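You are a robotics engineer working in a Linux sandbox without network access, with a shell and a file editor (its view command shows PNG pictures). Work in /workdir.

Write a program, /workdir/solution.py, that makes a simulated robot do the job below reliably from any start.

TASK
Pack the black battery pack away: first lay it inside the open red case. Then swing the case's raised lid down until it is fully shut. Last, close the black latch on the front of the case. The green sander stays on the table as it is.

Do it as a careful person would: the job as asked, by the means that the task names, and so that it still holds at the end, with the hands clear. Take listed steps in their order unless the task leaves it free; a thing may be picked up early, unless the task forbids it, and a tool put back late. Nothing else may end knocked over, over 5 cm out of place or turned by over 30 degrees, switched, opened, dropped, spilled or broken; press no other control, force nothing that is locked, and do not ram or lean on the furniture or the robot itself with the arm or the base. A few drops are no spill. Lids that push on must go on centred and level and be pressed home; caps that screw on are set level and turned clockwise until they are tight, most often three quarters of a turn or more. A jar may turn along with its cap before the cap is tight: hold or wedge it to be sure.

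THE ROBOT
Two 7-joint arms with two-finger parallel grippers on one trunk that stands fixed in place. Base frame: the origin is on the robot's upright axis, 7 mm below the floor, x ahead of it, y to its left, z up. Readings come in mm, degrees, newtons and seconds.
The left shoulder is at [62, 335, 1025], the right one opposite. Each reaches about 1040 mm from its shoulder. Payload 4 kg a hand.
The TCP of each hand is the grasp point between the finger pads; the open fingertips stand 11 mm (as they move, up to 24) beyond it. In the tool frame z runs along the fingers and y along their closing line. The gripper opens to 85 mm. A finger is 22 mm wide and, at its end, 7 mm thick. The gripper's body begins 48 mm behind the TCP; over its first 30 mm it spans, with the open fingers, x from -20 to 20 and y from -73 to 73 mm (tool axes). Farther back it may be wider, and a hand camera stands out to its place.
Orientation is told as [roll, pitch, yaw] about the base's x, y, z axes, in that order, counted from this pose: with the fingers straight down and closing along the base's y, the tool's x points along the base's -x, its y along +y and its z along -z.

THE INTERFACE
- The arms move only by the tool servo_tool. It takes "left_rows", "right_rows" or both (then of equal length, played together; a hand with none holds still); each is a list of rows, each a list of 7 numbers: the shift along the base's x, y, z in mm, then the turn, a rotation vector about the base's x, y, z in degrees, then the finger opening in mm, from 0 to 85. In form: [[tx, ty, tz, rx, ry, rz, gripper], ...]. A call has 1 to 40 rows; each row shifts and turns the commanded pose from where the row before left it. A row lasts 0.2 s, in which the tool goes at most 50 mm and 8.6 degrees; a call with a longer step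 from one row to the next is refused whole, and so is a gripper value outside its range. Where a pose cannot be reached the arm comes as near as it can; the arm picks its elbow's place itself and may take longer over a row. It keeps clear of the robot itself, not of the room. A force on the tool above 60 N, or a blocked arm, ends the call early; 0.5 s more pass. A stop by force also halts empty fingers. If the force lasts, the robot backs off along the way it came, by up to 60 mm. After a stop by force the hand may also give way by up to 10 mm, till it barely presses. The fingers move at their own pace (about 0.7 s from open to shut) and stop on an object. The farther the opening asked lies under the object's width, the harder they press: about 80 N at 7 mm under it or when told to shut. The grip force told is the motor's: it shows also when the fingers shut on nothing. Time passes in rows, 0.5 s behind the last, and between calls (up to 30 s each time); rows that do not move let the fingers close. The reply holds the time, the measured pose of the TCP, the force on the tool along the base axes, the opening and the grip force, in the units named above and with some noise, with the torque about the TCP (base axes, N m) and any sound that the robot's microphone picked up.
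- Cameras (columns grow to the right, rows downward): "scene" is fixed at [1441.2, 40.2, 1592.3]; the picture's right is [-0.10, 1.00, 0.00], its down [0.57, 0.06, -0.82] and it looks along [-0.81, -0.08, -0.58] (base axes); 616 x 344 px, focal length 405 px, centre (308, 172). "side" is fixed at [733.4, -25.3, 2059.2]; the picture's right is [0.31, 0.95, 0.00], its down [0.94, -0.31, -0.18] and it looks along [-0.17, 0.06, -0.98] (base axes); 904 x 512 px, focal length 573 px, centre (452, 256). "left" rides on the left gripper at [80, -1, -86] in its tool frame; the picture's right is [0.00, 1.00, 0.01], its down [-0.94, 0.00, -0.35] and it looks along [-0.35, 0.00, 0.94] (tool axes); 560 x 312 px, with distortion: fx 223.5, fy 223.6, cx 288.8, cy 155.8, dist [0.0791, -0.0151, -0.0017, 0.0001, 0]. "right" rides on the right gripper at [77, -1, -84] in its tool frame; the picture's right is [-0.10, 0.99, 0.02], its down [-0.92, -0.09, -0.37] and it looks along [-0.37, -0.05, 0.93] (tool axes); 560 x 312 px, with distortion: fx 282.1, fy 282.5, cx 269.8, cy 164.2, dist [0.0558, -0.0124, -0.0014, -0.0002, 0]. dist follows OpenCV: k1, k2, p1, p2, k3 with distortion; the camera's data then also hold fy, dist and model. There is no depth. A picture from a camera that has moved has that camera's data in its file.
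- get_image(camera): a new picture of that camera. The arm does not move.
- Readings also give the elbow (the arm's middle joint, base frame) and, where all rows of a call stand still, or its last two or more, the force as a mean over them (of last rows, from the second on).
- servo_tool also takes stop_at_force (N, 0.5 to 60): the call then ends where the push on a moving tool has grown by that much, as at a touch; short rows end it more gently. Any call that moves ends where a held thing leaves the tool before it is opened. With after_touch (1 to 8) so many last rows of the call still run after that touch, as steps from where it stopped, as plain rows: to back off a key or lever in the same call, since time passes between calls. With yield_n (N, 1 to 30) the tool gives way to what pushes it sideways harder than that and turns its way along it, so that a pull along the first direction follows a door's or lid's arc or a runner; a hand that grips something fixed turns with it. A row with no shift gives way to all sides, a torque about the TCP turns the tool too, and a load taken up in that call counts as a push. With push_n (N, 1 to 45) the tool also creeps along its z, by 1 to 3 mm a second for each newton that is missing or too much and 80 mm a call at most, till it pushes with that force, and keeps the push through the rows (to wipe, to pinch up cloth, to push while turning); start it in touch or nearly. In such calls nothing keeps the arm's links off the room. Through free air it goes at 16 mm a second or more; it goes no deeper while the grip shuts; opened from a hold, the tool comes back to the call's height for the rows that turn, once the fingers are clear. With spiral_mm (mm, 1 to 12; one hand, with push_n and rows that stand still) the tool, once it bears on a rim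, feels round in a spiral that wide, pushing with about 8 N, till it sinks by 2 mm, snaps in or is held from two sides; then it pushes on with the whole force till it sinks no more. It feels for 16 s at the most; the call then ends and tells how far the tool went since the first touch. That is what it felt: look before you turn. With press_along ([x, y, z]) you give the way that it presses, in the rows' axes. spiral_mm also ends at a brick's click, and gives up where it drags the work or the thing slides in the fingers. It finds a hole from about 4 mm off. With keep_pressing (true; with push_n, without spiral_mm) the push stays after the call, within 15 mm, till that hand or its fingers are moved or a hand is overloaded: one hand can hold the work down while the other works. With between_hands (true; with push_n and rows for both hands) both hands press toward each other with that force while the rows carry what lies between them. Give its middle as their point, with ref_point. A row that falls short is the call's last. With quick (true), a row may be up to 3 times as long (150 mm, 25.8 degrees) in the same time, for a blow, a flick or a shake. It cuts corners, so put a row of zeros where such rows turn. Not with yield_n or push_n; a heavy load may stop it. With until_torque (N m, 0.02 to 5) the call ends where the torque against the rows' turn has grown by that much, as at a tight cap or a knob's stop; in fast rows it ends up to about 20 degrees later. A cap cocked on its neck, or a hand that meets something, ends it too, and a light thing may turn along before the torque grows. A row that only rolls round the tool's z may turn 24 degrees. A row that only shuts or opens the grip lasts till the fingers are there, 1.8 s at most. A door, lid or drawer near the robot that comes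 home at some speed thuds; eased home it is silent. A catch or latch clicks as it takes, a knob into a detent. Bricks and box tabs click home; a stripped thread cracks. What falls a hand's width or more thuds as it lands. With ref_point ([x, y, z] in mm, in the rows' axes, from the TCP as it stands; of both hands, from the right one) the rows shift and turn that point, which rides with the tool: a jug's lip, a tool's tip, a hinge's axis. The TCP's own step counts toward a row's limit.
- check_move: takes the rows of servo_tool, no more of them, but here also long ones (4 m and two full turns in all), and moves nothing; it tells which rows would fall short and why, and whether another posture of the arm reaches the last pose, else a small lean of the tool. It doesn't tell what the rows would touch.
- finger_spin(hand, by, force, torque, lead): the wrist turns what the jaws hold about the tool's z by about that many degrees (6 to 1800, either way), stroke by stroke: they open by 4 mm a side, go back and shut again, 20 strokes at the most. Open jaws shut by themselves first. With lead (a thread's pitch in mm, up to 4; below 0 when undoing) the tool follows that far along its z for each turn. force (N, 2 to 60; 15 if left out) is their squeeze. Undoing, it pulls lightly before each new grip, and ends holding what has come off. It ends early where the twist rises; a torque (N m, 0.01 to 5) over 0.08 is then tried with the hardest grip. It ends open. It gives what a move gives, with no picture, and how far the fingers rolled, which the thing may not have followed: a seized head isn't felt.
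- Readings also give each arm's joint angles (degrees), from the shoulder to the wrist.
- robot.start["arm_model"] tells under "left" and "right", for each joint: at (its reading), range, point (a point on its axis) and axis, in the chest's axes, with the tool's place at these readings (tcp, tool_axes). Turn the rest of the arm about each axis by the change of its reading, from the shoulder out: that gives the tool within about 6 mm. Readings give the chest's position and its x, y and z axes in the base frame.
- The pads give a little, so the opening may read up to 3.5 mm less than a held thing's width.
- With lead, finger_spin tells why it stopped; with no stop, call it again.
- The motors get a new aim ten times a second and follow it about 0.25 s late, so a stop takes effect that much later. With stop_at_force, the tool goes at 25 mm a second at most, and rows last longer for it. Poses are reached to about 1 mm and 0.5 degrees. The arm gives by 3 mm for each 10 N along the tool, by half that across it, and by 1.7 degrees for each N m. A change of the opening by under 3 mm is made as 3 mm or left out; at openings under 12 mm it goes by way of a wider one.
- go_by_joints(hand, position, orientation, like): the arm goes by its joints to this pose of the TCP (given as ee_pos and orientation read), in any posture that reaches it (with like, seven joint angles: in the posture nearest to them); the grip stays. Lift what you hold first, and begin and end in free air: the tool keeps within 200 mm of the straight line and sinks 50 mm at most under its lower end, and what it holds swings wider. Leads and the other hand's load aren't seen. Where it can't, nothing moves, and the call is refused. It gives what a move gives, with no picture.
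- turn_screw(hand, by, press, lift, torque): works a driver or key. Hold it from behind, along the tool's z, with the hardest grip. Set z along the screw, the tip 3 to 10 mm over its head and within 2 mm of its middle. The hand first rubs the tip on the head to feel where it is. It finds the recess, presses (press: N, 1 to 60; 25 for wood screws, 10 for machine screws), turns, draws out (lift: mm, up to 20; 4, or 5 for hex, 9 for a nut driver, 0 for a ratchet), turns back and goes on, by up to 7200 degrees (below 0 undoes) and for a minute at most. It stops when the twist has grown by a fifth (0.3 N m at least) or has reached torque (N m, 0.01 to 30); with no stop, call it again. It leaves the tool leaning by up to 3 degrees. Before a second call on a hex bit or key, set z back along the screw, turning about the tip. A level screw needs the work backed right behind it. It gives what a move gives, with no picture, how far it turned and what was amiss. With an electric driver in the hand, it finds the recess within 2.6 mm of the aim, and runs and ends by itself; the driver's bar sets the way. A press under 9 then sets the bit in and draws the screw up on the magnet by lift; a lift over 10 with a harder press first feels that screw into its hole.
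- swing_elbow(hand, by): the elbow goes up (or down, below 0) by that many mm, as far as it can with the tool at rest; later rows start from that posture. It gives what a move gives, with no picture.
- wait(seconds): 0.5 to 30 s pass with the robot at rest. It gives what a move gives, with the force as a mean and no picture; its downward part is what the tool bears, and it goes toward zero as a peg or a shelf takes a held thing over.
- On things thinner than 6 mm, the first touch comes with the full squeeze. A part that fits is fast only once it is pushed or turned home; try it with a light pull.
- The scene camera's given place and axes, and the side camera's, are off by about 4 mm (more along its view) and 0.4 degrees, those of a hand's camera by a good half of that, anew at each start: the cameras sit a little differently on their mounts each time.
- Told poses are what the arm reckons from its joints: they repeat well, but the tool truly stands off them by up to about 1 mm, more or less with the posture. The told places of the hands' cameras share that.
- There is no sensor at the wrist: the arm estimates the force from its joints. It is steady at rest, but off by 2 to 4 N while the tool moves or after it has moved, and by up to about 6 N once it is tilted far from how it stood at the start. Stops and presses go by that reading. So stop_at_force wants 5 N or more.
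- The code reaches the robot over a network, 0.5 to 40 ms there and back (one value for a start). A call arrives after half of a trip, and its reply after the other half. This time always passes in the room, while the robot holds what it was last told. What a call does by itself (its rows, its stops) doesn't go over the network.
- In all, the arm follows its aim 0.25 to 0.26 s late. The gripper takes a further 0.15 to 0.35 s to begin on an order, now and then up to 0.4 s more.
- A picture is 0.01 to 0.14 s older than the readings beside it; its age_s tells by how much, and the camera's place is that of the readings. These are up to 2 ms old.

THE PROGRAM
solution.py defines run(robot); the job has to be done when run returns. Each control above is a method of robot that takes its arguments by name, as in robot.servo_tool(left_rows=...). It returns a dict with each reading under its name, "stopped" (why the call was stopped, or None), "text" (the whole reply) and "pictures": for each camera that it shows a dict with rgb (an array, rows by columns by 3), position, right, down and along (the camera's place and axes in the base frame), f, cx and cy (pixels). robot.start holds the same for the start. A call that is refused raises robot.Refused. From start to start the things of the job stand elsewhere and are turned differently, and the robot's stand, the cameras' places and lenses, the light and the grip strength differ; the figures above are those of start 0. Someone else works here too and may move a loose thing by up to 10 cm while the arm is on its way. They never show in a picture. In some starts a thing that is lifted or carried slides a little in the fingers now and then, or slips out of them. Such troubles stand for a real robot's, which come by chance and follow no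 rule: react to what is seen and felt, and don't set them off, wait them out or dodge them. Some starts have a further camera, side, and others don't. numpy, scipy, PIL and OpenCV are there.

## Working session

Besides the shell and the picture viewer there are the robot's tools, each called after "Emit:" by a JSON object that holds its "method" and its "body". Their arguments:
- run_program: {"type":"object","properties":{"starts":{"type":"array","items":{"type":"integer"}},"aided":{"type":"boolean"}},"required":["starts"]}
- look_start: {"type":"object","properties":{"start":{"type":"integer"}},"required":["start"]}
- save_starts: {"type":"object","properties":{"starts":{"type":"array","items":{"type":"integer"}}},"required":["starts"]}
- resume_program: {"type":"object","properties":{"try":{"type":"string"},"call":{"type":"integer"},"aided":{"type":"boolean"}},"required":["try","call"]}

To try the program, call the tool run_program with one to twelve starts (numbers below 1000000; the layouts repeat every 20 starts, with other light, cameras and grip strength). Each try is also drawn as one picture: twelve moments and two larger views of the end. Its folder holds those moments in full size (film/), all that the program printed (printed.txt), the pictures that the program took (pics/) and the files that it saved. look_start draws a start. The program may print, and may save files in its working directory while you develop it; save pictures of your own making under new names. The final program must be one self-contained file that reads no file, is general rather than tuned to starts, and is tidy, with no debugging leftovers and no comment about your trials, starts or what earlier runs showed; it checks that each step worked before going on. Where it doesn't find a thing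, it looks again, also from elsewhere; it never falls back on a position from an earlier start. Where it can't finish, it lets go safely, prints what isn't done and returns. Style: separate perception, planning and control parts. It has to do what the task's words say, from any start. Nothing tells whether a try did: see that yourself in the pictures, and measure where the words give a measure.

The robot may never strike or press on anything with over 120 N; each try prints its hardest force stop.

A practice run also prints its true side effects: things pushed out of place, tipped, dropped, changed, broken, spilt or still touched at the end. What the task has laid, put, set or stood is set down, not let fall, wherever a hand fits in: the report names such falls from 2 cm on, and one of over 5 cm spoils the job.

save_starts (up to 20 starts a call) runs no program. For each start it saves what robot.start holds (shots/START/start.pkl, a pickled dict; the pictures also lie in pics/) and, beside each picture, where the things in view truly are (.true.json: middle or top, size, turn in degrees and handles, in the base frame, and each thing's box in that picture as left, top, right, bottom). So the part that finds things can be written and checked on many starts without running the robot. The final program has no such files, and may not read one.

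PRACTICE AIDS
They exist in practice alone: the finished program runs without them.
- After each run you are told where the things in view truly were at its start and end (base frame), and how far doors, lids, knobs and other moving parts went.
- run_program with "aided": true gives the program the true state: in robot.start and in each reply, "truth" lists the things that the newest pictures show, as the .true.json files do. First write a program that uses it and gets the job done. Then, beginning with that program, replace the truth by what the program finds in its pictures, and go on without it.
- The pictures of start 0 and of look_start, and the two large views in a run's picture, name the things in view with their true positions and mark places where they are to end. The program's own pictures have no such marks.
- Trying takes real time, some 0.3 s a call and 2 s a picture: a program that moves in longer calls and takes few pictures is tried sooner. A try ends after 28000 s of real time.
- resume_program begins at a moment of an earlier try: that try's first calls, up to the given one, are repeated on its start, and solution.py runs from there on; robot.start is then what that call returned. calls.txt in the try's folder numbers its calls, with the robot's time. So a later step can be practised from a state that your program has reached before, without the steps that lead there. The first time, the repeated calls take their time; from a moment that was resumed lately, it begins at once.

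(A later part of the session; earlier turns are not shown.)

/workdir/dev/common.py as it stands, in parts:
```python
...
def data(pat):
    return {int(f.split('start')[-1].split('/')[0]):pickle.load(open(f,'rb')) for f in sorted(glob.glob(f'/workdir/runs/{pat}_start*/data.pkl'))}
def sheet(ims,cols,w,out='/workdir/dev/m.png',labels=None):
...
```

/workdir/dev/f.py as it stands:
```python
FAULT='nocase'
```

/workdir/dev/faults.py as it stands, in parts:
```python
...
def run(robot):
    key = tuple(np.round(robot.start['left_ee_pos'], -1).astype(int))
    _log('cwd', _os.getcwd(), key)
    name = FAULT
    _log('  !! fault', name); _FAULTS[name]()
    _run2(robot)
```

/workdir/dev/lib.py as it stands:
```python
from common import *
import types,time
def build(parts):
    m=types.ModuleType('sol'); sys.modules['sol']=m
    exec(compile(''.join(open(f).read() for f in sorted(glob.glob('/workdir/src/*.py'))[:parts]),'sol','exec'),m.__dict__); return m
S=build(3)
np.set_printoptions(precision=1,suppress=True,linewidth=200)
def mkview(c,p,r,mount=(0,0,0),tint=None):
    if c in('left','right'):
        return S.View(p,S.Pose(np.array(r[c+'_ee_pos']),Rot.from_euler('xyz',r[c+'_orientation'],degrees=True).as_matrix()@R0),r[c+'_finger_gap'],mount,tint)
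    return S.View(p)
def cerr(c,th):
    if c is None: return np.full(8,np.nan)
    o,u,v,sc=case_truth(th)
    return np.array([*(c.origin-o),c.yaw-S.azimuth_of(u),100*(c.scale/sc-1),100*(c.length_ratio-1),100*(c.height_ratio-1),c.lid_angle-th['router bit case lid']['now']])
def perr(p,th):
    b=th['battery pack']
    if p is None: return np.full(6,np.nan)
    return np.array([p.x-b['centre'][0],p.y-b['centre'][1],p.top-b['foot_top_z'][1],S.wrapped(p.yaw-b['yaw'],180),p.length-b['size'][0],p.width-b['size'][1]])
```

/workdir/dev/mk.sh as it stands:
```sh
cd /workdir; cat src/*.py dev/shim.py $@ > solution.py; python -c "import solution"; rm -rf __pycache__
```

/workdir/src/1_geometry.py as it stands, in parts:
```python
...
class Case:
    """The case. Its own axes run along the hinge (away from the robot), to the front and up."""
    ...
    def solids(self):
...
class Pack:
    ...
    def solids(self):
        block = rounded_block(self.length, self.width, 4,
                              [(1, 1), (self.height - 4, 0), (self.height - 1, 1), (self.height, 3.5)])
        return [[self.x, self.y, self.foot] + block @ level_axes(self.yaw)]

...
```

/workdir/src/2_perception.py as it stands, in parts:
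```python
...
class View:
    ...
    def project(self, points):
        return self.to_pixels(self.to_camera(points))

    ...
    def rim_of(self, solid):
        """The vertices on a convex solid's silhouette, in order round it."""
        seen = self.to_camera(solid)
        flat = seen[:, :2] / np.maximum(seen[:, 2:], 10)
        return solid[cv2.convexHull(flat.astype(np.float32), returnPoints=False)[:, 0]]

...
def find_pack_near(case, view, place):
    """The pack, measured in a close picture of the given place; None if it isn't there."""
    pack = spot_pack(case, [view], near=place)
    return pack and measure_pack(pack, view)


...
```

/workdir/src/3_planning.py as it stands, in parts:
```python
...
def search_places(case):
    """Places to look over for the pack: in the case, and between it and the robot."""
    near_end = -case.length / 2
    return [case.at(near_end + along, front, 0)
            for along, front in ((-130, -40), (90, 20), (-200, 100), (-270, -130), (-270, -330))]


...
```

Emit:
{"method": "run_program", "body": {"starts": [46,39], "aided": true}}

```text
start 46: the program ran to its end; ended at 142 s after 96 calls; force stops 0; side effects: none; picture: runs/012_start46/film.png
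truly, at the start (base frame, mm): battery pack middle [397.0, -113.0, 817.0], turned 6.0 degrees; red router bit case top [868.0, 95.0, 798.0], turned 180.0 degrees; router bit case lid middle [867.0, -126.0, 996.0], turned to 105.0 degrees (shut 0.0, open 105.0); router bit case latch middle [747.0, 270.0, 842.0], turned to 80.0 degrees (shut 0.0, open 80.0)
truly, at the end (base frame, mm): battery pack middle [786.0, 40.0, 824.0], turned -18.0 degrees; red router bit case top [872.0, 88.0, 798.0], turned -179.0 degrees; router bit case lid middle [871.0, 89.0, 898.0], turned to -0.0 degrees (shut 0.0, open 105.0); router bit case latch middle [747.0, 241.0, 858.0], turned to 0.0 degrees (shut 0.0, open 80.0); detail sander pad middle [640.0, 136.0, 836.0], turned to 0.0 degrees (shut 0.0, open 360.0); detail sander switch middle [575.0, 76.0, 862.0], turned to -0.0 degrees (shut 0.0, open 36.0); detail sander middle [545.0, 44.0, 824.0], turned -46.0 degrees; router bit case middle [871.0, 114.0, 827.0], turned -179.0 degrees; timber batten middle [1042.0, -165.0, 802.0], turned 171.0 degrees
truly, parts that move: router bit case lid turns from 0 (shut) to 105 (open) degrees: 105 at the start, -0 to 105 on the way, -0 at the end; router bit case latch turns from 0 (shut) to 80 (open) degrees: 80 at the start, -0 to 80 on the way, 0 at the end; detail sander switch turns from 0 (shut) to 36 (open) degrees: -0 at the start, -0 to -0 on the way, -0 at the end; detail sander pad turns from 0 (shut) to 360 (open) degrees: 0 at the start, 0 to 0 on the way, 0 at the end
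The battery pack is in the case, the lid is shut and the latch is closed.

start 39: the program ran to its end; ended at 134 s after 92 calls; force stops 0; side effects: none; picture: runs/012_start39/film.png
truly, at the start (base frame, mm): battery pack middle [351.0, -79.0, 746.0], turned 93.0 degrees; red router bit case top [766.0, 73.0, 729.0], turned 177.0 degrees; router bit case lid middle [756.0, -130.0, 911.0], turned to 105.0 degrees (shut 0.0, open 105.0); router bit case latch middle [661.0, 239.0, 769.0], turned to 80.0 degrees (shut 0.0, open 80.0); detail sander switch middle [499.0, 76.0, 787.0], turned to -0.0 degrees (shut 0.0, open 36.0); detail sander middle [471.0, 48.0, 752.0], turned -49.0 degrees
truly, at the end (base frame, mm): battery pack middle [691.0, 110.0, 752.0], turned 162.0 degrees; red router bit case top [767.0, 71.0, 729.0], turned 178.0 degrees; router bit case lid middle [766.0, 71.0, 820.0], turned to -0.0 degrees (shut 0.0, open 105.0); router bit case latch middle [660.0, 218.0, 784.0], turned to 0.0 degrees (shut 0.0, open 80.0); detail sander pad middle [561.0, 129.0, 764.0], turned to -0.8 degrees (shut 0.0, open 360.0); detail sander switch middle [499.0, 76.0, 787.0], turned to -0.0 degrees (shut 0.0, open 36.0); detail sander middle [471.0, 48.0, 752.0], turned -49.0 degrees; router bit case middle [768.0, 94.0, 755.0], turned 178.0 degrees; timber batten middle [920.0, -164.0, 732.0], turned 169.0 degrees; timber stud middle [987.0, -239.0, 772.0], turned -5.0 degrees
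truly, parts that move: router bit case lid turns from 0 (shut) to 105 (open) degrees: 105 at the start, -0 to 105 on the way, -0 at the end; router bit case latch turns from 0 (shut) to 80 (open) degrees: 80 at the start, 0 to 80 on the way, 0 at the end; detail sander switch turns from 0 (shut) to 36 (open) degrees: -0 at the start, -0 to -0 on the way, -0 at the end; detail sander pad turns from 0 (shut) to 360 (open) degrees: -1 at the start, -1 to -0.8 on the way, -0.8 at the end
The battery pack is in the case, the lid is shut and the latch is closed.
```

```bash
cd /workdir; python dev/dig.py 012; for s in 46 39; do sed -n '1,/plan_grasp/p' runs/012_start$s/log.txt | grep -v '^  pic' | cut -c1-150; done; cd dev; python -c "
from lib import *
D=data('012'); ims=[];lab=[]
for st,d in D.items():
    for i,(w,c,p,th,r) in enumerate(d):
        if c in('left','right') and ('search' in w or w.startswith('locate_pack')): ims.append(p['rgb']);lab.append(f'{st} {i} {c} {w[:10]}')
sheet(ims,5,360,labels=lab)
"
```

```text
012_start39  FORCED NONE FIND_CASE search_for_case:J[0.0, -13.0, -1.0, 95.0, -16.0, 45.0, 20.0] search_for_case:J[-2.0, -13.0, -2.0, 95.0, -18.0, 45.0, 21.0]  FORCED NONE FIND_CASE search_for_case:J[6.0, -5.0, -15.0, 81.0, 22.0, 66.0, -34.0] search_for_case:J[4.0, -5.0, -17.0, 81.0, 22.0, 65.0, -34.0]  FORCED NONE SPOT_PACK L  FORCED NONE SPOT_PACK L  FORCED NONE FIND_PACK_NEAR L  FORCED NONE SPOT_PACK L  FORCED NONE FIND_PACK_NEAR L  FORCED NONE SPOT_PACK L  FORCED NONE FIND_PACK_NEAR L  FORCED NONE SPOT_PACK L h [-88 off 0 ov 38/64] down30 L swing_lid:stop swing_l:thud swing_lid:J[-29.0, 94.0, -71.0, 145.0, -3.0, -96.0, 2.0] lid0.6 lid0.6 latch(-110.7,83.1) squeeze:click lid0.6 latch(-111.0,-4.0) lid0.6 squeeze 2 11N
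012_start46  FORCED NONE FIND_CASE search_for_case:J[2.0, -13.0, 0.0, 95.0, -16.0, 45.0, 20.0] search_for_case:J[-4.0, -13.0, -4.0, 95.0, -18.0, 45.0, 22.0]  FORCED NONE FIND_CASE search_for_case:J[6.0, -5.0, -15.0, 81.0, 22.0, 66.0, -34.0] search_for_case:J[6.0, -5.0, -15.0, 81.0, 23.0, 66.0, -34.0]  FORCED NONE SPOT_PACK L  FORCED NONE SPOT_PACK L  FORCED NONE FIND_PACK_NEAR L  FORCED NONE SPOT_PACK L  FORCED NONE FIND_PACK_NEAR L  FORCED NONE SPOT_PACK L  FORCED NONE FIND_PACK_NEAR L  FORCED NONE SPOT_PACK L h [6 off 0 ov 40/68] down30 L swing_l:thud lid0.4 lid0.5 latch(-121.1,79.8) squeeze:click lid0.4 latch(-121.3,-6.5) lid0.1 squeeze 6 24N
cwd /workdir/runs/012_start46 (np.int64(310), np.int64(220), np.int64(1250))
  !! fault nocase
  * measure_mount_error [-2.5 -0.5  7. ]
  * measure_mount_error [ 1.5  0.  -5. ]
  !! forced None find_case
search_for_case<survey L 7.8 [ 519.9  259.9 1300.2] F [-0.1 -1.3 -0.4] gap 85.2 J [  2 -13   0  95 -16  45  20]     
search_for_case<survey R 14.5 [ 520.2 -260.  1299.9] F [-1.5  0.   0.3] gap 85.2 J [ -4 -13  -4  95 -18  45  22]     
  !! forced None find_case
search_for_case<survey L 18.1 [ 520.4  260.  1300. ] F [-1.  -1.  -0.7] gap 85.2 J [  6  -5 -15  81  22  66 -34]     
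search_for_case<survey R 21.7 [ 520.1 -259.8 1299.8] F [-0.9 -3.3 -0.4] gap 85.2 J [  6  -5 -15  81  23  66 -34]     
  * find_case Case[870.9  96.4 787.5  -0.1 106.6  99.6  98.5 105. ]
survey R 31.1 [ 400.  -499.6 1250.1] F [ 2.2 -1.  -1.8] gap 85.2 J [-64  23 -72  53  25 117 125]     
survey L 33.3 [ 684.8  146.7 1192. ] F [-1.1 -1.3  1.1] gap 85.2 J [  3  16 -18  80  10  37  -6]     
  * refine_case Case[870.3  95.  788.9  -0.1 106.6  99.7  97.8 104.8]
  !! forced None spot_pack
  !! forced None spot_pack
locate_pack<stow_pack L 35.9 [ 591.5   97.5 1004.9] F [ 0.2 -0.3  0.3] gap 85.2 J [ 16  29 -15  78  13  59 -18]     
  !! forced None find_pack_near
  !! forced None spot_pack
locate_pack<stow_pack L 37.8 [718.8 117.9 973.9] F [-1.2 -0.7  0.5] gap 85.2 J [ 10  37 -14  76  15  38 -11]     
  !! forced None find_pack_near
  !! forced None spot_pack
locate_pack<stow_pack L 40.3 [ 511.4  245.5 1003.5] F [-1.1 -0.4  0.5] gap 85.2 J [  2  13 -13 102   7  50 -14]     
  !! forced None find_pack_near
  !! forced None spot_pack
locate_pack<stow_pack L 42.8 [ 462.1   -7.5 1003.1] F [ 0.   0.1 -0.5] gap 85.2 J [ 25  24 -24  89  16  56 -22]     
  * spot_pack Pack[ 406.  -108.   788.9    0.   106.6   59.7   51.2]
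  * measure_pack Pack[ 396.8 -117.   788.4    5.6  102.6   55.    49.3]
  * plan_grasp Grasp [ 396.8 -117.   821. ] az 6 off 0 overlap 40 open 64
cwd /workdir/runs/012_start39 (np.int64(380), np.int64(260), np.int64(1160))
  !! fault nocase
  * measure_mount_error [-2.5  0.  -3. ]
  * measure_mount_error [-1.   0.5  1. ]
  !! forced None find_case
search_for_case<survey L 6.5 [ 520.5  259.7 1299.8] F [-1.4  0.5 -2.6] gap 85.0 J [  0 -13  -1  95 -16  45  20]     
search_for_case<survey R 13.0 [ 520.2 -260.1 1300.1] F [-1.3 -0.8  0.2] gap 85.0 J [ -2 -13  -2  95 -18  45  21]     
  !! forced None find_case
search_for_case<survey L 16.5 [ 520.5  259.7 1299.8] F [-1.7 -0.3 -1.8] gap 85.0 J [  6  -5 -15  81  22  66 -34]     
search_for_case<survey R 20.1 [ 519.6 -259.5 1300. ] F [ 0.5 -1.6 -2. ] gap 85.0 J [  4  -5 -17  81  22  65 -34]     
  * find_case Case[767.8  74.8 718.8  -3.   98.   99.7 100.3 105. ]
survey R 29.4 [ 399.9 -499.8 1250.3] F [-0.8 -0.2 -0.4] gap 85.0 J [-64  23 -73  53  26 117 125]     
survey L 32.6 [ 599.7  133.3 1090.4] F [-0.8 -0.4 -1. ] gap 85.0 J [ -3  10 -27 107  18  16 -15]     
  * refine_case Case[767.   74.5 720.4  -3.   97.8  99.7 100.1 105. ]
  !! forced None spot_pack
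  !! forced None spot_pack
locate_pack<stow_pack L 34.8 [506.   88.2 936.6] F [ 0.7 -0.1  0.8] gap 85.0 J [ 13  26 -24 100  20  43 -26]     
  !! forced None find_pack_near
  !! forced None spot_pack
locate_pack<stow_pack L 36.4 [633.8 104.7 905.4] F [-0.4  0.5 -1. ] gap 85.0 J [ 10  34 -18  98  30  22 -26]     
  !! forced None find_pack_near
  !! forced None spot_pack
locate_pack<stow_pack L 38.8 [432.6 241.6 935.7] F [-0.9 -0.7 -0.1] gap 85.0 J [ -7  10 -25 122  12  34 -18]     
  !! forced None find_pack_near
  !! forced None spot_pack
locate_pack<stow_pack L 41.4 [371.8 -12.5 934.8] F [-0.3  1.5  1. ] gap 85.0 J [ 24  22 -34 108  25  42 -31]     
  * spot_pack Pack[354.  -76.  720.4  90.   97.8  54.8  47. ]
  * measure_pack Pack[350.7 -79.4 720.2  93.   97.1  52.7  46.5]
  * plan_grasp Grasp [350.7 -79.4 751.5] az -87 off 0 overlap 38 open 62
```

View /workdir/dev/m.png

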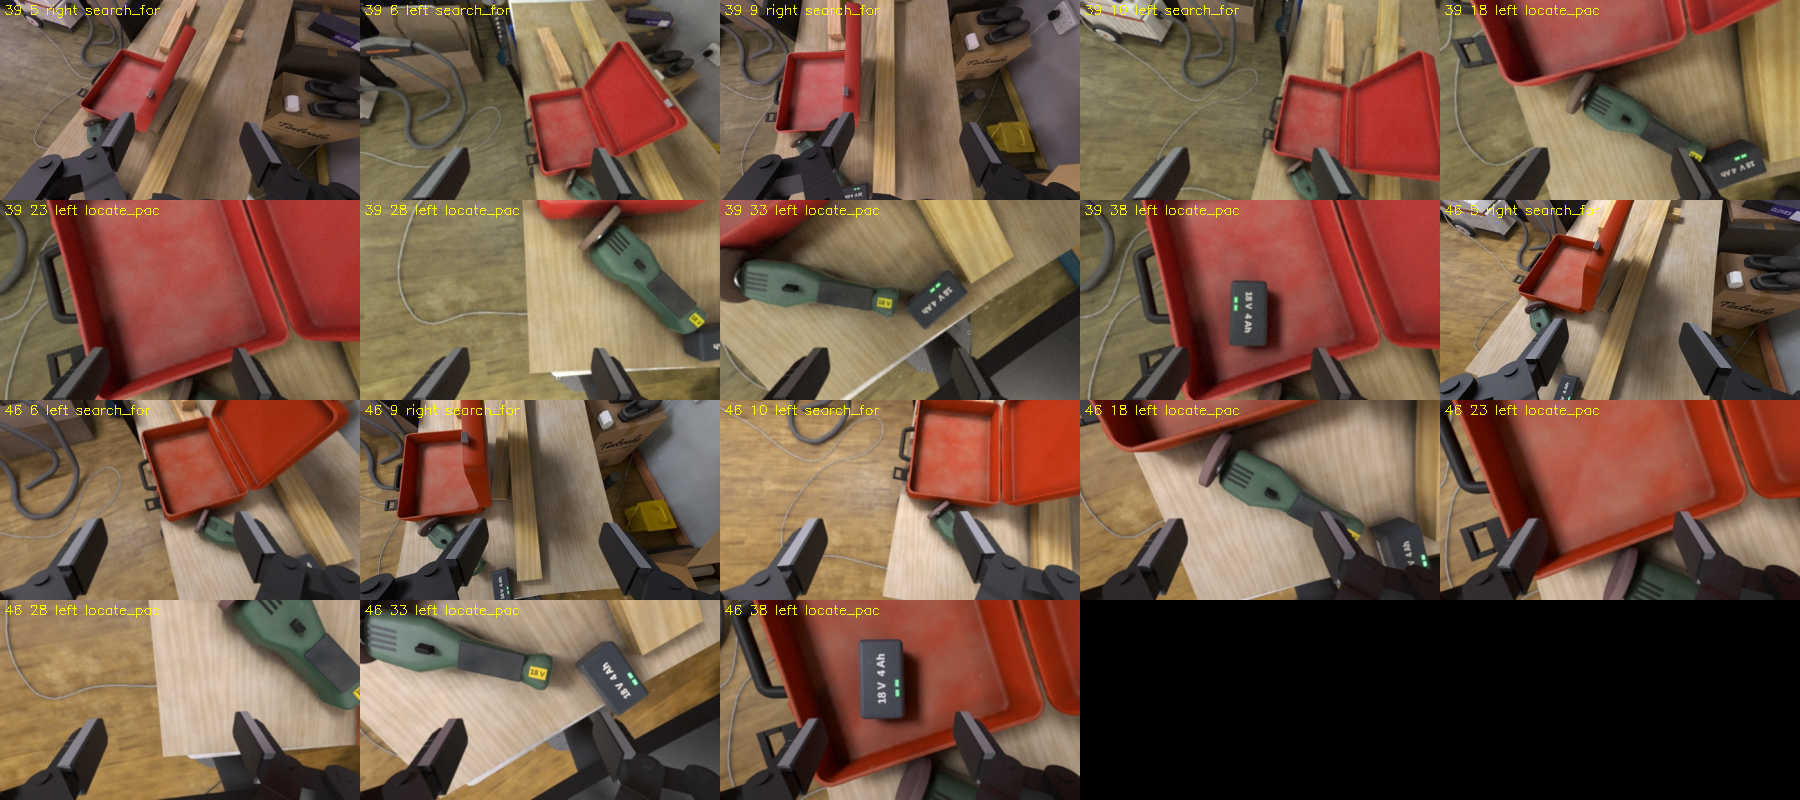

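```bash
cd /workdir/dev; cat >> lib.py <<'E'
import re
def vec(l,k=0): return [float(x) for x in re.findall(r'\[([^\]]*)\]',l)[k].split()]
def parse_case(l):
    v=vec(l); return S.Case(*v[:4],v[4]/100,v[5]/100,v[6]/100,v[7])
def replay(run):
    """yield (start, index, where, cam, view, truth, case believed at the time)"""
    for st,d in data(run).items():
        L=open(f'/workdir/runs/{run}_start{st}/log.txt').read().split('\n')
        order=[c for w,c,*_ in d if w=='start' and c in('left','right')]
        mounts=dict(zip(order,[vec(l) for l in L if 'measure_mount' in l])); tints={}
        for w,c,p,th,r in d:
            if w=='start': tints[c]=mkview(c,p,r).wood_tint
        case=None
        for l in L:
            if 'Case[' in l: case=parse_case(l)
            if l.startswith('  pic'):
                n=int(l.split()[1]); w,c,p,th,r=d[n]
                v=mkview(c,p,r,mounts.get(c,(0,0,0)),tints.get(c)); tints[c]=v.wood_tint; v.raw=p['rgb']
                yield st,n,w,c,v,th,case
def draw(v,solids,im=None,col=(0,255,0)):
    im=v.raw.copy() if im is None else im
    for s in solids: cv2.polylines(im,[np.round(v.project(v.rim_of(s))).astype(np.int32)],True,col,1)
    return im
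E
cat > t_sweep.py <<'E'
from lib import *
for st,n,w,c,v,th,case in replay('012'):
    if w.startswith('locate_pack') and c=='left':
        out=[]
        for pl in S.search_places(case):
            p=S.find_pack_near(case,v,pl); out.append(None if p is None else np.round(perr(p,th)[:2]))
        print(st,n,out)
E
python t_sweep.py
sed -i "s/    name = FAULT/    name = FAULT[int(_os.getcwd().split('start')[-1])]/" faults.py
echo "FAULT={20:'droproute',21:'droproute',22:'droproute',26:'droproute',23:'dropcase',24:'giveup',25:'moved',27:'giveup2'}" > f.py; sh mk.sh dev/faults.py dev/f.py
```

```text
39 18 [array([3., 1.]), array([166., 167.]), array([166., 167.]), array([3., 1.]), array([3., 1.])]
39 23 [None, None, None, None, None]
39 28 [None, array([169., 166.]), array([169., 166.]), None, None]
39 33 [array([-0., -0.]), array([178., 176.]), array([ 99., 108.]), array([-0., -0.]), array([-0., -0.])]
39 38 [None, array([ 0., -0.]), None, None, None]
46 18 [None, None, None, None, None]
46 23 [None, None, None, None, None]
46 28 [None, None, None, None, None]
46 33 [array([124., 135.]), None, array([124., 135.]), array([-0., -4.]), array([-0., -4.])]
46 38 [None, array([ 1., -1.]), None, None, None]
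```

Emit:
{"method": "run_program", "body": {"starts": [20,21,22,26,23,24,25,27], "aided": true}}

```text
start 20: the program ran to its end; ended at 170 s after 106 calls; force stops 0; side effects: none; picture: runs/013_start20/film.png
truly, at the start (base frame, mm): battery pack middle [374.0, -107.0, 812.0], turned 79.0 degrees; red router bit case top [866.0, -11.0, 793.0], turned 168.0 degrees; router bit case lid middle [822.0, -225.0, 988.0], turned to 105.0 degrees (shut 0.0, open 105.0); router bit case latch middle [783.0, 181.0, 836.0], turned to 80.0 degrees (shut 0.0, open 80.0)
truly, at the end (base frame, mm): battery pack middle [809.0, 32.0, 822.0], turned 158.0 degrees; red router bit case top [868.0, -14.0, 793.0], turned 169.0 degrees; router bit case lid middle [867.0, -14.0, 891.0], turned to -0.0 degrees (shut 0.0, open 105.0); router bit case latch middle [779.0, 159.0, 852.0], turned to 0.0 degrees (shut 0.0, open 80.0); detail sander pad middle [655.0, 71.0, 831.0], turned to -0.0 degrees (shut 0.0, open 360.0); detail sander switch middle [582.0, 25.0, 855.0], turned to -0.0 degrees (shut 0.0, open 36.0); detail sander middle [548.0, -1.0, 818.0], turned -56.0 degrees; router bit case middle [872.0, 10.0, 821.0], turned 169.0 degrees; timber batten middle [993.0, -290.0, 797.0], turned 161.0 degrees
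truly, parts that move: router bit case lid turns from 0 (shut) to 105 (open) degrees: 105 at the start, -0 to 105 on the way, -0 at the end; router bit case latch turns from 0 (shut) to 80 (open) degrees: 80 at the start, -0 to 80 on the way, 0 at the end; detail sander switch turns from 0 (shut) to 36 (open) degrees: -0 at the start, -0 to -0 on the way, -0 at the end; detail sander pad turns from 0 (shut) to 360 (open) degrees: 0 at the start, 0 to 0 on the way, -0 at the end
The battery pack is in the case, the lid is shut and the latch is closed.

start 21: the program ran to its end; ended at 57 s after 43 calls; force stops 0; side effects: battery g was dropped, not set down; battery pack was let fall 6 cm into its place; picture: runs/013_start21/film.png
truly, at the start (base frame, mm): battery pack middle [352.0, -104.0, 724.0], turned -149.0 degrees; red router bit case top [802.0, 24.0, 707.0], turned 175.0 degrees; router bit case lid middle [785.0, -170.0, 881.0], turned to 105.0 degrees (shut 0.0, open 105.0); router bit case latch middle [708.0, 187.0, 745.0], turned to 80.0 degrees (shut 0.0, open 80.0); detail sander switch middle [547.0, 38.0, 762.0], turned to -0.0 degrees (shut 0.0, open 36.0)
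truly, at the end (base frame, mm): battery pack middle [562.0, -95.0, 748.0], turned -82.0 degrees; red router bit case top [802.0, 24.0, 707.0], turned 175.0 degrees; router bit case lid middle [785.0, -170.0, 881.0], turned to 105.0 degrees (shut 0.0, open 105.0); router bit case latch middle [708.0, 187.0, 745.0], turned to 80.0 degrees (shut 0.0, open 80.0); detail sander switch middle [547.0, 38.0, 763.0], turned to -0.0 degrees (shut 0.0, open 36.0); detail sander middle [519.0, 12.0, 729.0], turned -51.0 degrees; detail sander pad middle [608.0, 85.0, 740.0], turned to 0.0 degrees (shut 0.0, open 360.0); router bit case middle [804.0, 47.0, 732.0], turned 175.0 degrees
truly, parts that move: router bit case lid turns from 0 (shut) to 105 (open) degrees: 105 at the start, 105 to 105 on the way, 105 at the end; router bit case latch turns from 0 (shut) to 80 (open) degrees: 80 at the start, 80 to 80 on the way, 80 at the end; detail sander switch turns from 0 (shut) to 36 (open) degrees: -0 at the start, -0 to -0 on the way, -0 at the end; detail sander pad turns from 0 (shut) to 360 (open) degrees: 0 at the start, 0 to 0 on the way, 0 at the end
Stopped: the battery pack could not be carried into the case. Not done: lay the battery pack in the case; shut the lid; close the latch.

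start 22: the program ran to its end; ended at 130 s after 73 calls; force stops 0; side effects: none; picture: runs/013_start22/film.png
truly, at the start (base frame, mm): battery pack middle [387.0, -159.0, 800.0], turned 3.0 degrees; red router bit case top [868.0, 29.0, 781.0], turned 173.0 degrees; router bit case lid middle [840.0, -185.0, 975.0], turned to 105.0 degrees (shut 0.0, open 105.0); router bit case latch middle [771.0, 213.0, 824.0], turned to 80.0 degrees (shut 0.0, open 80.0)
truly, at the end (base frame, mm): battery pack middle [787.0, 1.0, 806.0], turned -16.0 degrees; red router bit case top [871.0, 26.0, 781.0], turned 174.0 degrees; router bit case lid middle [871.0, 27.0, 879.0], turned to -0.0 degrees (shut 0.0, open 105.0); router bit case latch middle [770.0, 191.0, 840.0], turned to 0.0 degrees (shut 0.0, open 80.0); detail sander pad middle [640.0, 107.0, 819.0], turned to -28.4 degrees (shut 0.0, open 360.0); detail sander switch middle [579.0, 46.0, 843.0], turned to -0.0 degrees (shut 0.0, open 36.0); detail sander middle [551.0, 14.0, 806.0], turned -44.0 degrees; router bit case middle [874.0, 51.0, 809.0], turned 174.0 degrees; timber batten middle [1016.0, -228.0, 785.0], turned 168.0 degrees
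truly, parts that move: router bit case lid turns from 0 (shut) to 105 (open) degrees: 105 at the start, -0 to 105 on the way, -0 at the end; router bit case latch turns from 0 (shut) to 80 (open) degrees: 80 at the start, -0 to 80 on the way, 0 at the end; detail sander pad turns from 0 (shut) to 360 (open) degrees: 0 at the start, -28.4 to 0 on the way, -28.4 at the end; detail sander switch turns from 0 (shut) to 36 (open) degrees: -0 at the start, -0 to -0 on the way, -0 at the end
The battery pack is in the case, the lid is shut and the latch is closed.

start 26: the program ran to its end; ended at 195 s after 151 calls; force stops 0; side effects: none; picture: runs/013_start26/film.png
truly, at the start (base frame, mm): battery pack middle [397.0, -113.0, 817.0], turned 6.0 degrees; red router bit case top [868.0, 95.0, 798.0], turned 180.0 degrees; router bit case lid middle [867.0, -126.0, 996.0], turned to 105.0 degrees (shut 0.0, open 105.0); router bit case latch middle [746.0, 270.0, 842.0], turned to 80.0 degrees (shut 0.0, open 80.0)
truly, at the end (base frame, mm): battery pack middle [785.0, 125.0, 824.0], turned -15.0 degrees; red router bit case top [870.0, 90.0, 798.0], turned -180.0 degrees; router bit case lid middle [869.0, 91.0, 898.0], turned to -0.0 degrees (shut 0.0, open 105.0); router bit case latch middle [747.0, 245.0, 858.0], turned to 0.0 degrees (shut 0.0, open 80.0); detail sander pad middle [638.0, 128.0, 836.0], turned to -0.1 degrees (shut 0.0, open 360.0); detail sander switch middle [575.0, 66.0, 862.0], turned to -0.0 degrees (shut 0.0, open 36.0); detail sander middle [547.0, 33.0, 824.0], turned -44.0 degrees; router bit case middle [870.0, 116.0, 827.0], turned -180.0 degrees; timber batten middle [1042.0, -165.0, 802.0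], turned 171.0 degrees
truly, parts that move: router bit case lid turns from 0 (shut) to 105 (open) degrees: 105 at the start, -0 to 105 on the way, -0 at the end; router bit case latch turns from 0 (shut) to 80 (open) degrees: 80 at the start, -0 to 80 on the way, 0 at the end; detail sander switch turns from 0 (shut) to 36 (open) degrees: -0 at the start, -0 to -0 on the way, -0 at the end; detail sander pad turns from 0 (shut) to 360 (open) degrees: 0 at the start, -0.2 to 0 on the way, -0.1 at the end
The battery pack is in the case, the lid is shut and the latch is closed.

start 23: the program ran to its end; ended at 172 s after 100 calls; force stops 0; side effects: battery g was dropped, not set down; battery pack was let fall 9 cm into its place; picture: runs/013_start23/film.png
truly, at the start (base frame, mm): battery pack middle [412.0, -126.0, 814.0], turned 175.0 degrees; red router bit case top [867.0, 66.0, 795.0], turned 177.0 degrees; router bit case lid middle [854.0, -156.0, 994.0], turned to 105.0 degrees (shut 0.0, open 105.0); router bit case latch middle [754.0, 249.0, 839.0], turned to 80.0 degrees (shut 0.0, open 80.0)
truly, at the end (base frame, mm): battery pack middle [785.0, 102.0, 821.0], turned 163.0 degrees; router bit case lid middle [868.0, 62.0, 895.0], turned to -0.0 degrees (shut 0.0, open 105.0); router bit case latch middle [753.0, 222.0, 855.0], turned to 0.0 degrees (shut 0.0, open 80.0); detail sander pad middle [640.0, 119.0, 833.0], turned to -0.0 degrees (shut 0.0, open 360.0); detail sander switch middle [571.0, 63.0, 859.0], turned to -0.0 degrees (shut 0.0, open 36.0); detail sander middle [540.0, 33.0, 821.0], turned -49.0 degrees; router bit case middle [870.0, 87.0, 824.0], turned 178.0 degrees; timber batten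 middle [1028.0, -204.0, 799.0], turned 168.0 degrees
truly, parts that move: router bit case lid turns from 0 (shut) to 105 (open) degrees: 105 at the start, -0 to 105 on the way, -0 at the end; router bit case latch turns from 0 (shut) to 80 (open) degrees: 80 at the start, -0 to 80 on the way, 0 at the end; detail sander switch turns from 0 (shut) to 36 (open) degrees: -0 at the start, -0 to -0 on the way, -0 at the end; detail sander pad turns from 0 (shut) to 360 (open) degrees: 0 at the start, 0 to 0 on the way, -0 at the end
The battery pack is in the case, the lid is shut and the latch is closed.

start 24: the program ran to its end; ended at 41 s after 19 calls; force stops 0; side effects: none; picture: runs/013_start24/film.png
truly, at the start (base frame, mm): battery pack middle [392.0, -40.0, 743.0], turned 103.0 degrees; red router bit case top [830.0, 79.0, 725.0], turned 169.0 degrees; router bit case lid middle [791.0, -120.0, 906.0], turned to 105.0 degrees (shut 0.0, open 105.0); router bit case latch middle [751.0, 257.0, 765.0], turned to 80.0 degrees (shut 0.0, open 80.0); detail sander switch middle [565.0, 86.0, 783.0], turned to -0.0 degrees (shut 0.0, open 36.0)
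truly, at the end (base frame, mm): battery pack middle [394.0, -40.0, 743.0], turned 103.0 degrees; red router bit case top [830.0, 79.0, 725.0], turned 169.0 degrees; router bit case lid middle [791.0, -120.0, 906.0], turned to 105.0 degrees (shut 0.0, open 105.0); router bit case latch middle [751.0, 257.0, 765.0], turned to 80.0 degrees (shut 0.0, open 80.0); detail sander middle [538.0, 58.0, 749.0], turned -48.0 degrees; detail sander switch middle [565.0, 87.0, 783.0], turned to -0.0 degrees (shut 0.0, open 36.0); detail sander pad middle [626.0, 140.0, 760.0], turned to -0.0 degrees (shut 0.0, open 360.0)
truly, parts that move: router bit case lid turns from 0 (shut) to 105 (open) degrees: 105 at the start, 105 to 105 on the way, 105 at the end; router bit case latch turns from 0 (shut) to 80 (open) degrees: 80 at the start, 80 to 80 on the way, 80 at the end; detail sander switch turns from 0 (shut) to 36 (open) degrees: -0 at the start, -0 to -0 on the way, -0 at the end; detail sander pad turns from 0 (shut) to 360 (open) degrees: 0 at the start, 0 to 0 on the way, -0 at the end
Stopped: forced. Not done: lay the battery pack in the case; shut the lid; close the latch.

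start 25: the program ran to its end; ended at 118 s after 58 calls; force stops 0; side effects: none; picture: runs/013_start25/film.png
truly, at the start (base frame, mm): battery pack middle [382.0, -100.0, 819.0], turned -99.0 degrees; red router bit case top [884.0, -38.0, 800.0], turned 166.0 degrees; router bit case lid middle [831.0, -253.0, 997.0], turned to 105.0 degrees (shut 0.0, open 105.0); router bit case latch middle [807.0, 161.0, 843.0], turned to 80.0 degrees (shut 0.0, open 80.0)
truly, at the end (base frame, mm): battery pack middle [798.0, 14.0, 825.0], turned -23.0 degrees; red router bit case top [884.0, -39.0, 800.0], turned 166.0 degrees; router bit case lid middle [884.0, -38.0, 899.0], turned to -0.0 degrees (shut 0.0, open 105.0); router bit case latch middle [802.0, 141.0, 859.0], turned to 0.0 degrees (shut 0.0, open 80.0); detail sander pad middle [668.0, 39.0, 838.0], turned to 0.0 degrees (shut 0.0, open 360.0); detail sander switch middle [592.0, -7.0, 863.0], turned to -0.0 degrees (shut 0.0, open 36.0); detail sander middle [557.0, -33.0, 825.0], turned -57.0 degrees; router bit case middle [890.0, -14.0, 828.0], turned 166.0 degrees; timber batten middle [1006.0, -333.0, 804.0], turned 160.0 degrees
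truly, parts that move: router bit case lid turns from 0 (shut) to 105 (open) degrees: 105 at the start, -0 to 105 on the way, -0 at the end; router bit case latch turns from 0 (shut) to 80 (open) degrees: 80 at the start, -0 to 80 on the way, 0 at the end; detail sander switch turns from 0 (shut) to 36 (open) degrees: -0 at the start, -0 to -0 on the way, -0 at the end; detail sander pad turns from 0 (shut) to 360 (open) degrees: 0 at the start, 0 to 0 on the way, 0 at the end
The battery pack is in the case, the lid is shut and the latch is closed.

start 27: the program ran to its end; ended at 107 s after 53 calls; force stops 0; side effects: none; picture: runs/013_start27/film.png
truly, at the start (base frame, mm): battery pack middle [430.0, -126.0, 745.0], turned 174.0 degrees; red router bit case top [827.0, -14.0, 728.0], turned 170.0 degrees; router bit case lid middle [791.0, -215.0, 910.0], turned to 105.0 degrees (shut 0.0, open 105.0); router bit case latch middle [745.0, 164.0, 768.0], turned to 80.0 degrees (shut 0.0, open 80.0)
truly, at the end (base frame, mm): battery pack middle [759.0, 26.0, 751.0], turned 157.0 degrees; red router bit case top [827.0, -19.0, 728.0], turned 171.0 degrees; router bit case lid middle [827.0, -18.0, 819.0], turned to -0.0 degrees (shut 0.0, open 105.0); router bit case latch middle [740.0, 142.0, 782.0], turned to 5.8 degrees (shut 0.0, open 80.0); detail sander pad middle [632.0, 68.0, 763.0], turned to -0.0 degrees (shut 0.0, open 360.0); detail sander switch middle [563.0, 24.0, 786.0], turned to -0.0 degrees (shut 0.0, open 36.0); router bit case middle [831.0, 4.0, 754.0], turned 171.0 degrees; detail sander middle [531.0, 0.0, 751.0], turned -56.0 degrees; timber batten middle [949.0, -270.0, 731.0], turned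 161.0 degrees; timber stud middle [1007.0, -350.0, 771.0], turned -12.0 degrees
truly, parts that move: router bit case lid turns from 0 (shut) to 105 (open) degrees: 105 at the start, -0 to 105 on the way, -0 at the end; router bit case latch turns from 0 (shut) to 80 (open) degrees: 80 at the start, 5.2 to 80 on the way, 5.8 at the end; detail sander switch turns from 0 (shut) to 36 (open) degrees: -0 at the start, -0 to -0 on the way, -0 at the end; detail sander pad turns from 0 (shut) to 360 (open) degrees: -0.3 at the start, -0.3 to -0 on the way, -0 at the end
Stopped: forced. Not done: close the latch.
```

```bash
cd /workdir; python dev/dig.py 013 | cut -c1-900; cd dev; python -c "
from lib import *
ims=[];lab=[]
for st,n,w,c,v,th,case in replay('013'):
    if c=='left' and st in(20,21,22,26) and w.startswith('locate_pack'):
        p=S.find_pack_near(case,v,np.array(th['battery pack']['centre']))
        ims.append(draw(v,p.solids() if p else []));lab.append(f'{st} {n} {w[:10]}')
        print(st,n,th['battery pack']['centre'],th['battery pack']['foot_top_z'],perr(p,th))
sheet(ims,5,360,labels=lab)
"
```

```text
013_start20 L h [-101 off 0 ov 39/67] L SPOT_PACK NONE L L MEASURE_PACK NONE L h [16 off 0 ov 41/53 STOP@6] h [17 off 22 ov 41/53 STOP@4] h [16 off -26 ov 41/61] down30 L swing_lid:stop swing_l:thud lid-0.1 lid-0.0 latch(-119.5,80.5) squeeze:click lid-0.2 latch(-118.3,-5.2) lid-0.1 squeeze 6 28N
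013_start21 L h [32 off 0 ov 38/60] L SPOT_PACK NONE L L L L L L L squeeze 0 0N
013_start22 L h [3 off 0 ov 39/66 STOP@32] h [3 off 24 ov 39/66] down0 down1 L swing_lid:stop swing_l:thud lid-0.1 lid-0.1 latch(-121.1,59.6) squeeze:click lid-0.1 latch(-118.7,-2.1) lid-0.1 squeeze 6 29N
013_start23 L h [-5 off 0 ov 39/67] carry_i:thud carry:F12 carry:F23 L h [-17 off 0 ov 39/66] down30 L swing_lid:stop swing_l:thud lid0.2 lid0.1  FORCED NONE FIND_LATCH lid-1.0  FORCED NONE FIND_LATCH lid-0.2 latch(-122.0,76.4) lid0.1 latch(-121.4,1.8) squeeze:click lid0.2 latch(-121.4,-5.0) lid0.2 squeeze 4 18N
013_start24 L h [-78 off 4 ov 29/63] down94 squeeze 0 0N
013_start25 L h [-99 off 21 ov 38/68] down32 L swing_lid:stop swing_l:thud lid0.3 locate_latch:OUT locate_latch:OUT lid0.6 latch(-122.7,58.6) work_latch:F10 work_la:click lid0.2 latch(-121.3,-3.7) lid0.4 squeeze 0 0N
013_start26 L h [6 off 0 ov 39/68] carry:LOST L h [5 off 0 ov 39/68] carry_i:thud L h h h h go_astride:F19 go_astride:F35 [43 off 0 ov 24/54 STOP@-0] h go_astride:LOST [44 off 0 ov 24/54 STOP@0] h go_astride:F19 go_astride:F34 [45 off -24 ov 24/62 STOP@-1] h h h h h h L MEASURE_PACK NONE L L h [3 off 0 ov 39/68] down26 L swing_lid:stop swing_l:thud lid0.5 lid0.5 latch(-121.1,80.3) work_latch:F10 squeeze:click lid0.5 latch(-121.7,-7.0) lid0.3 squeeze 3 17N
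013_start27 L h [-6 off -4 ov 37/63] down22 down1 L swing_lid:stop swing_l:thud lid0.5 lid1.4 latch(-111.9,79.3) squeeze 0 0N
20 6 [374.0, -107.0, 812.0] [787.0, 837.0] [-1.4 -0.  -5.9  0.6  0.2 -5. ]
20 11 [560.0, -125.0, 816.0] [787.0, 845.0] [nan nan nan nan nan nan]
20 16 [560.0, -125.0, 816.0] [787.0, 845.0] [nan nan nan nan nan nan]
20 17 [560.0, -125.0, 816.0] [787.0, 845.0] [-1.9  0.4 -9.8  0.7  1.9 -0.7]
20 26 [808.0, 36.0, 822.0] [793.0, 852.0] [  1.3  -3.3 -13.8  -0.2   1.6 -15.3]
21 6 [352.0, -104.0, 724.0] [701.0, 746.0] [-3.3 -0.5  0.9 -0.8  2.6 -2.4]
21 11 [562.0, -95.0, 748.0] [701.0, 794.0] [  5.9  -4.3 -48.4 -46.    0.5 -10.7]
21 16 [562.0, -95.0, 748.0] [701.0, 794.0] [ 17.6   3.9 -48.6 -56.2  -1.1  -6.4]
21 17 [562.0, -95.0, 748.0] [701.0, 794.0] [ 15.4   3.7 -48.4 -55.8  -0.4  -6.8]
21 18 [562.0, -95.0, 748.0] [701.0, 794.0] [ 16.    3.7 -48.3 -56.4  -0.1  -6.6]
21 19 [562.0, -95.0, 748.0] [701.0, 794.0] [ 15.3   3.1 -48.6 -56.4  -1.1  -6.6]
21 20 [562.0, -95.0, 748.0] [701.0, 794.0] [ 15.5   3.8 -48.3 -56.2  -0.   -6.8]
21 21 [562.0, -95.0, 748.0] [701.0, 794.0] [ 15.6   3.1 -48.9 -56.1  -2.   -6.6]
22 6 [387.0, -159.0, 800.0] [775.0, 825.0] [-1.3 -0.4 -3.6  0.1 -2.4 -1.2]
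22 13 [776.0, 78.0, 806.0] [781.0, 831.0] [ 0.3 -0.1 -2.6 -0.3 -0.7 -2.5]
26 6 [397.0, -113.0, 817.0] [792.0, 843.0] [-1.3  0.4 -7.9 -0.1 -5.6 -0.4]
26 9 [397.0, -114.0, 817.0] [792.0, 843.0] [-0.7  0.5 -7.7  0.7 -5.2 -0.6]
26 12 [412.0, -113.0, 817.0] [792.0, 843.0] [ 88.7 141.6 -12.9  40.5  -1.7 -31.6]
26 28 [412.0, -113.0, 817.0] [792.0, 843.0] [nan nan nan nan nan nan]
26 33 [412.0, -113.0, 817.0] [792.0, 843.0] [-2.3  0.9 -8.2 -0.1 -6.4 -0.3]
26 38 [784.0, 131.0, 824.0] [798.0, 849.0] [ 0.8 -0.3 -5.5 -0.  -1.6 -2. ]
```

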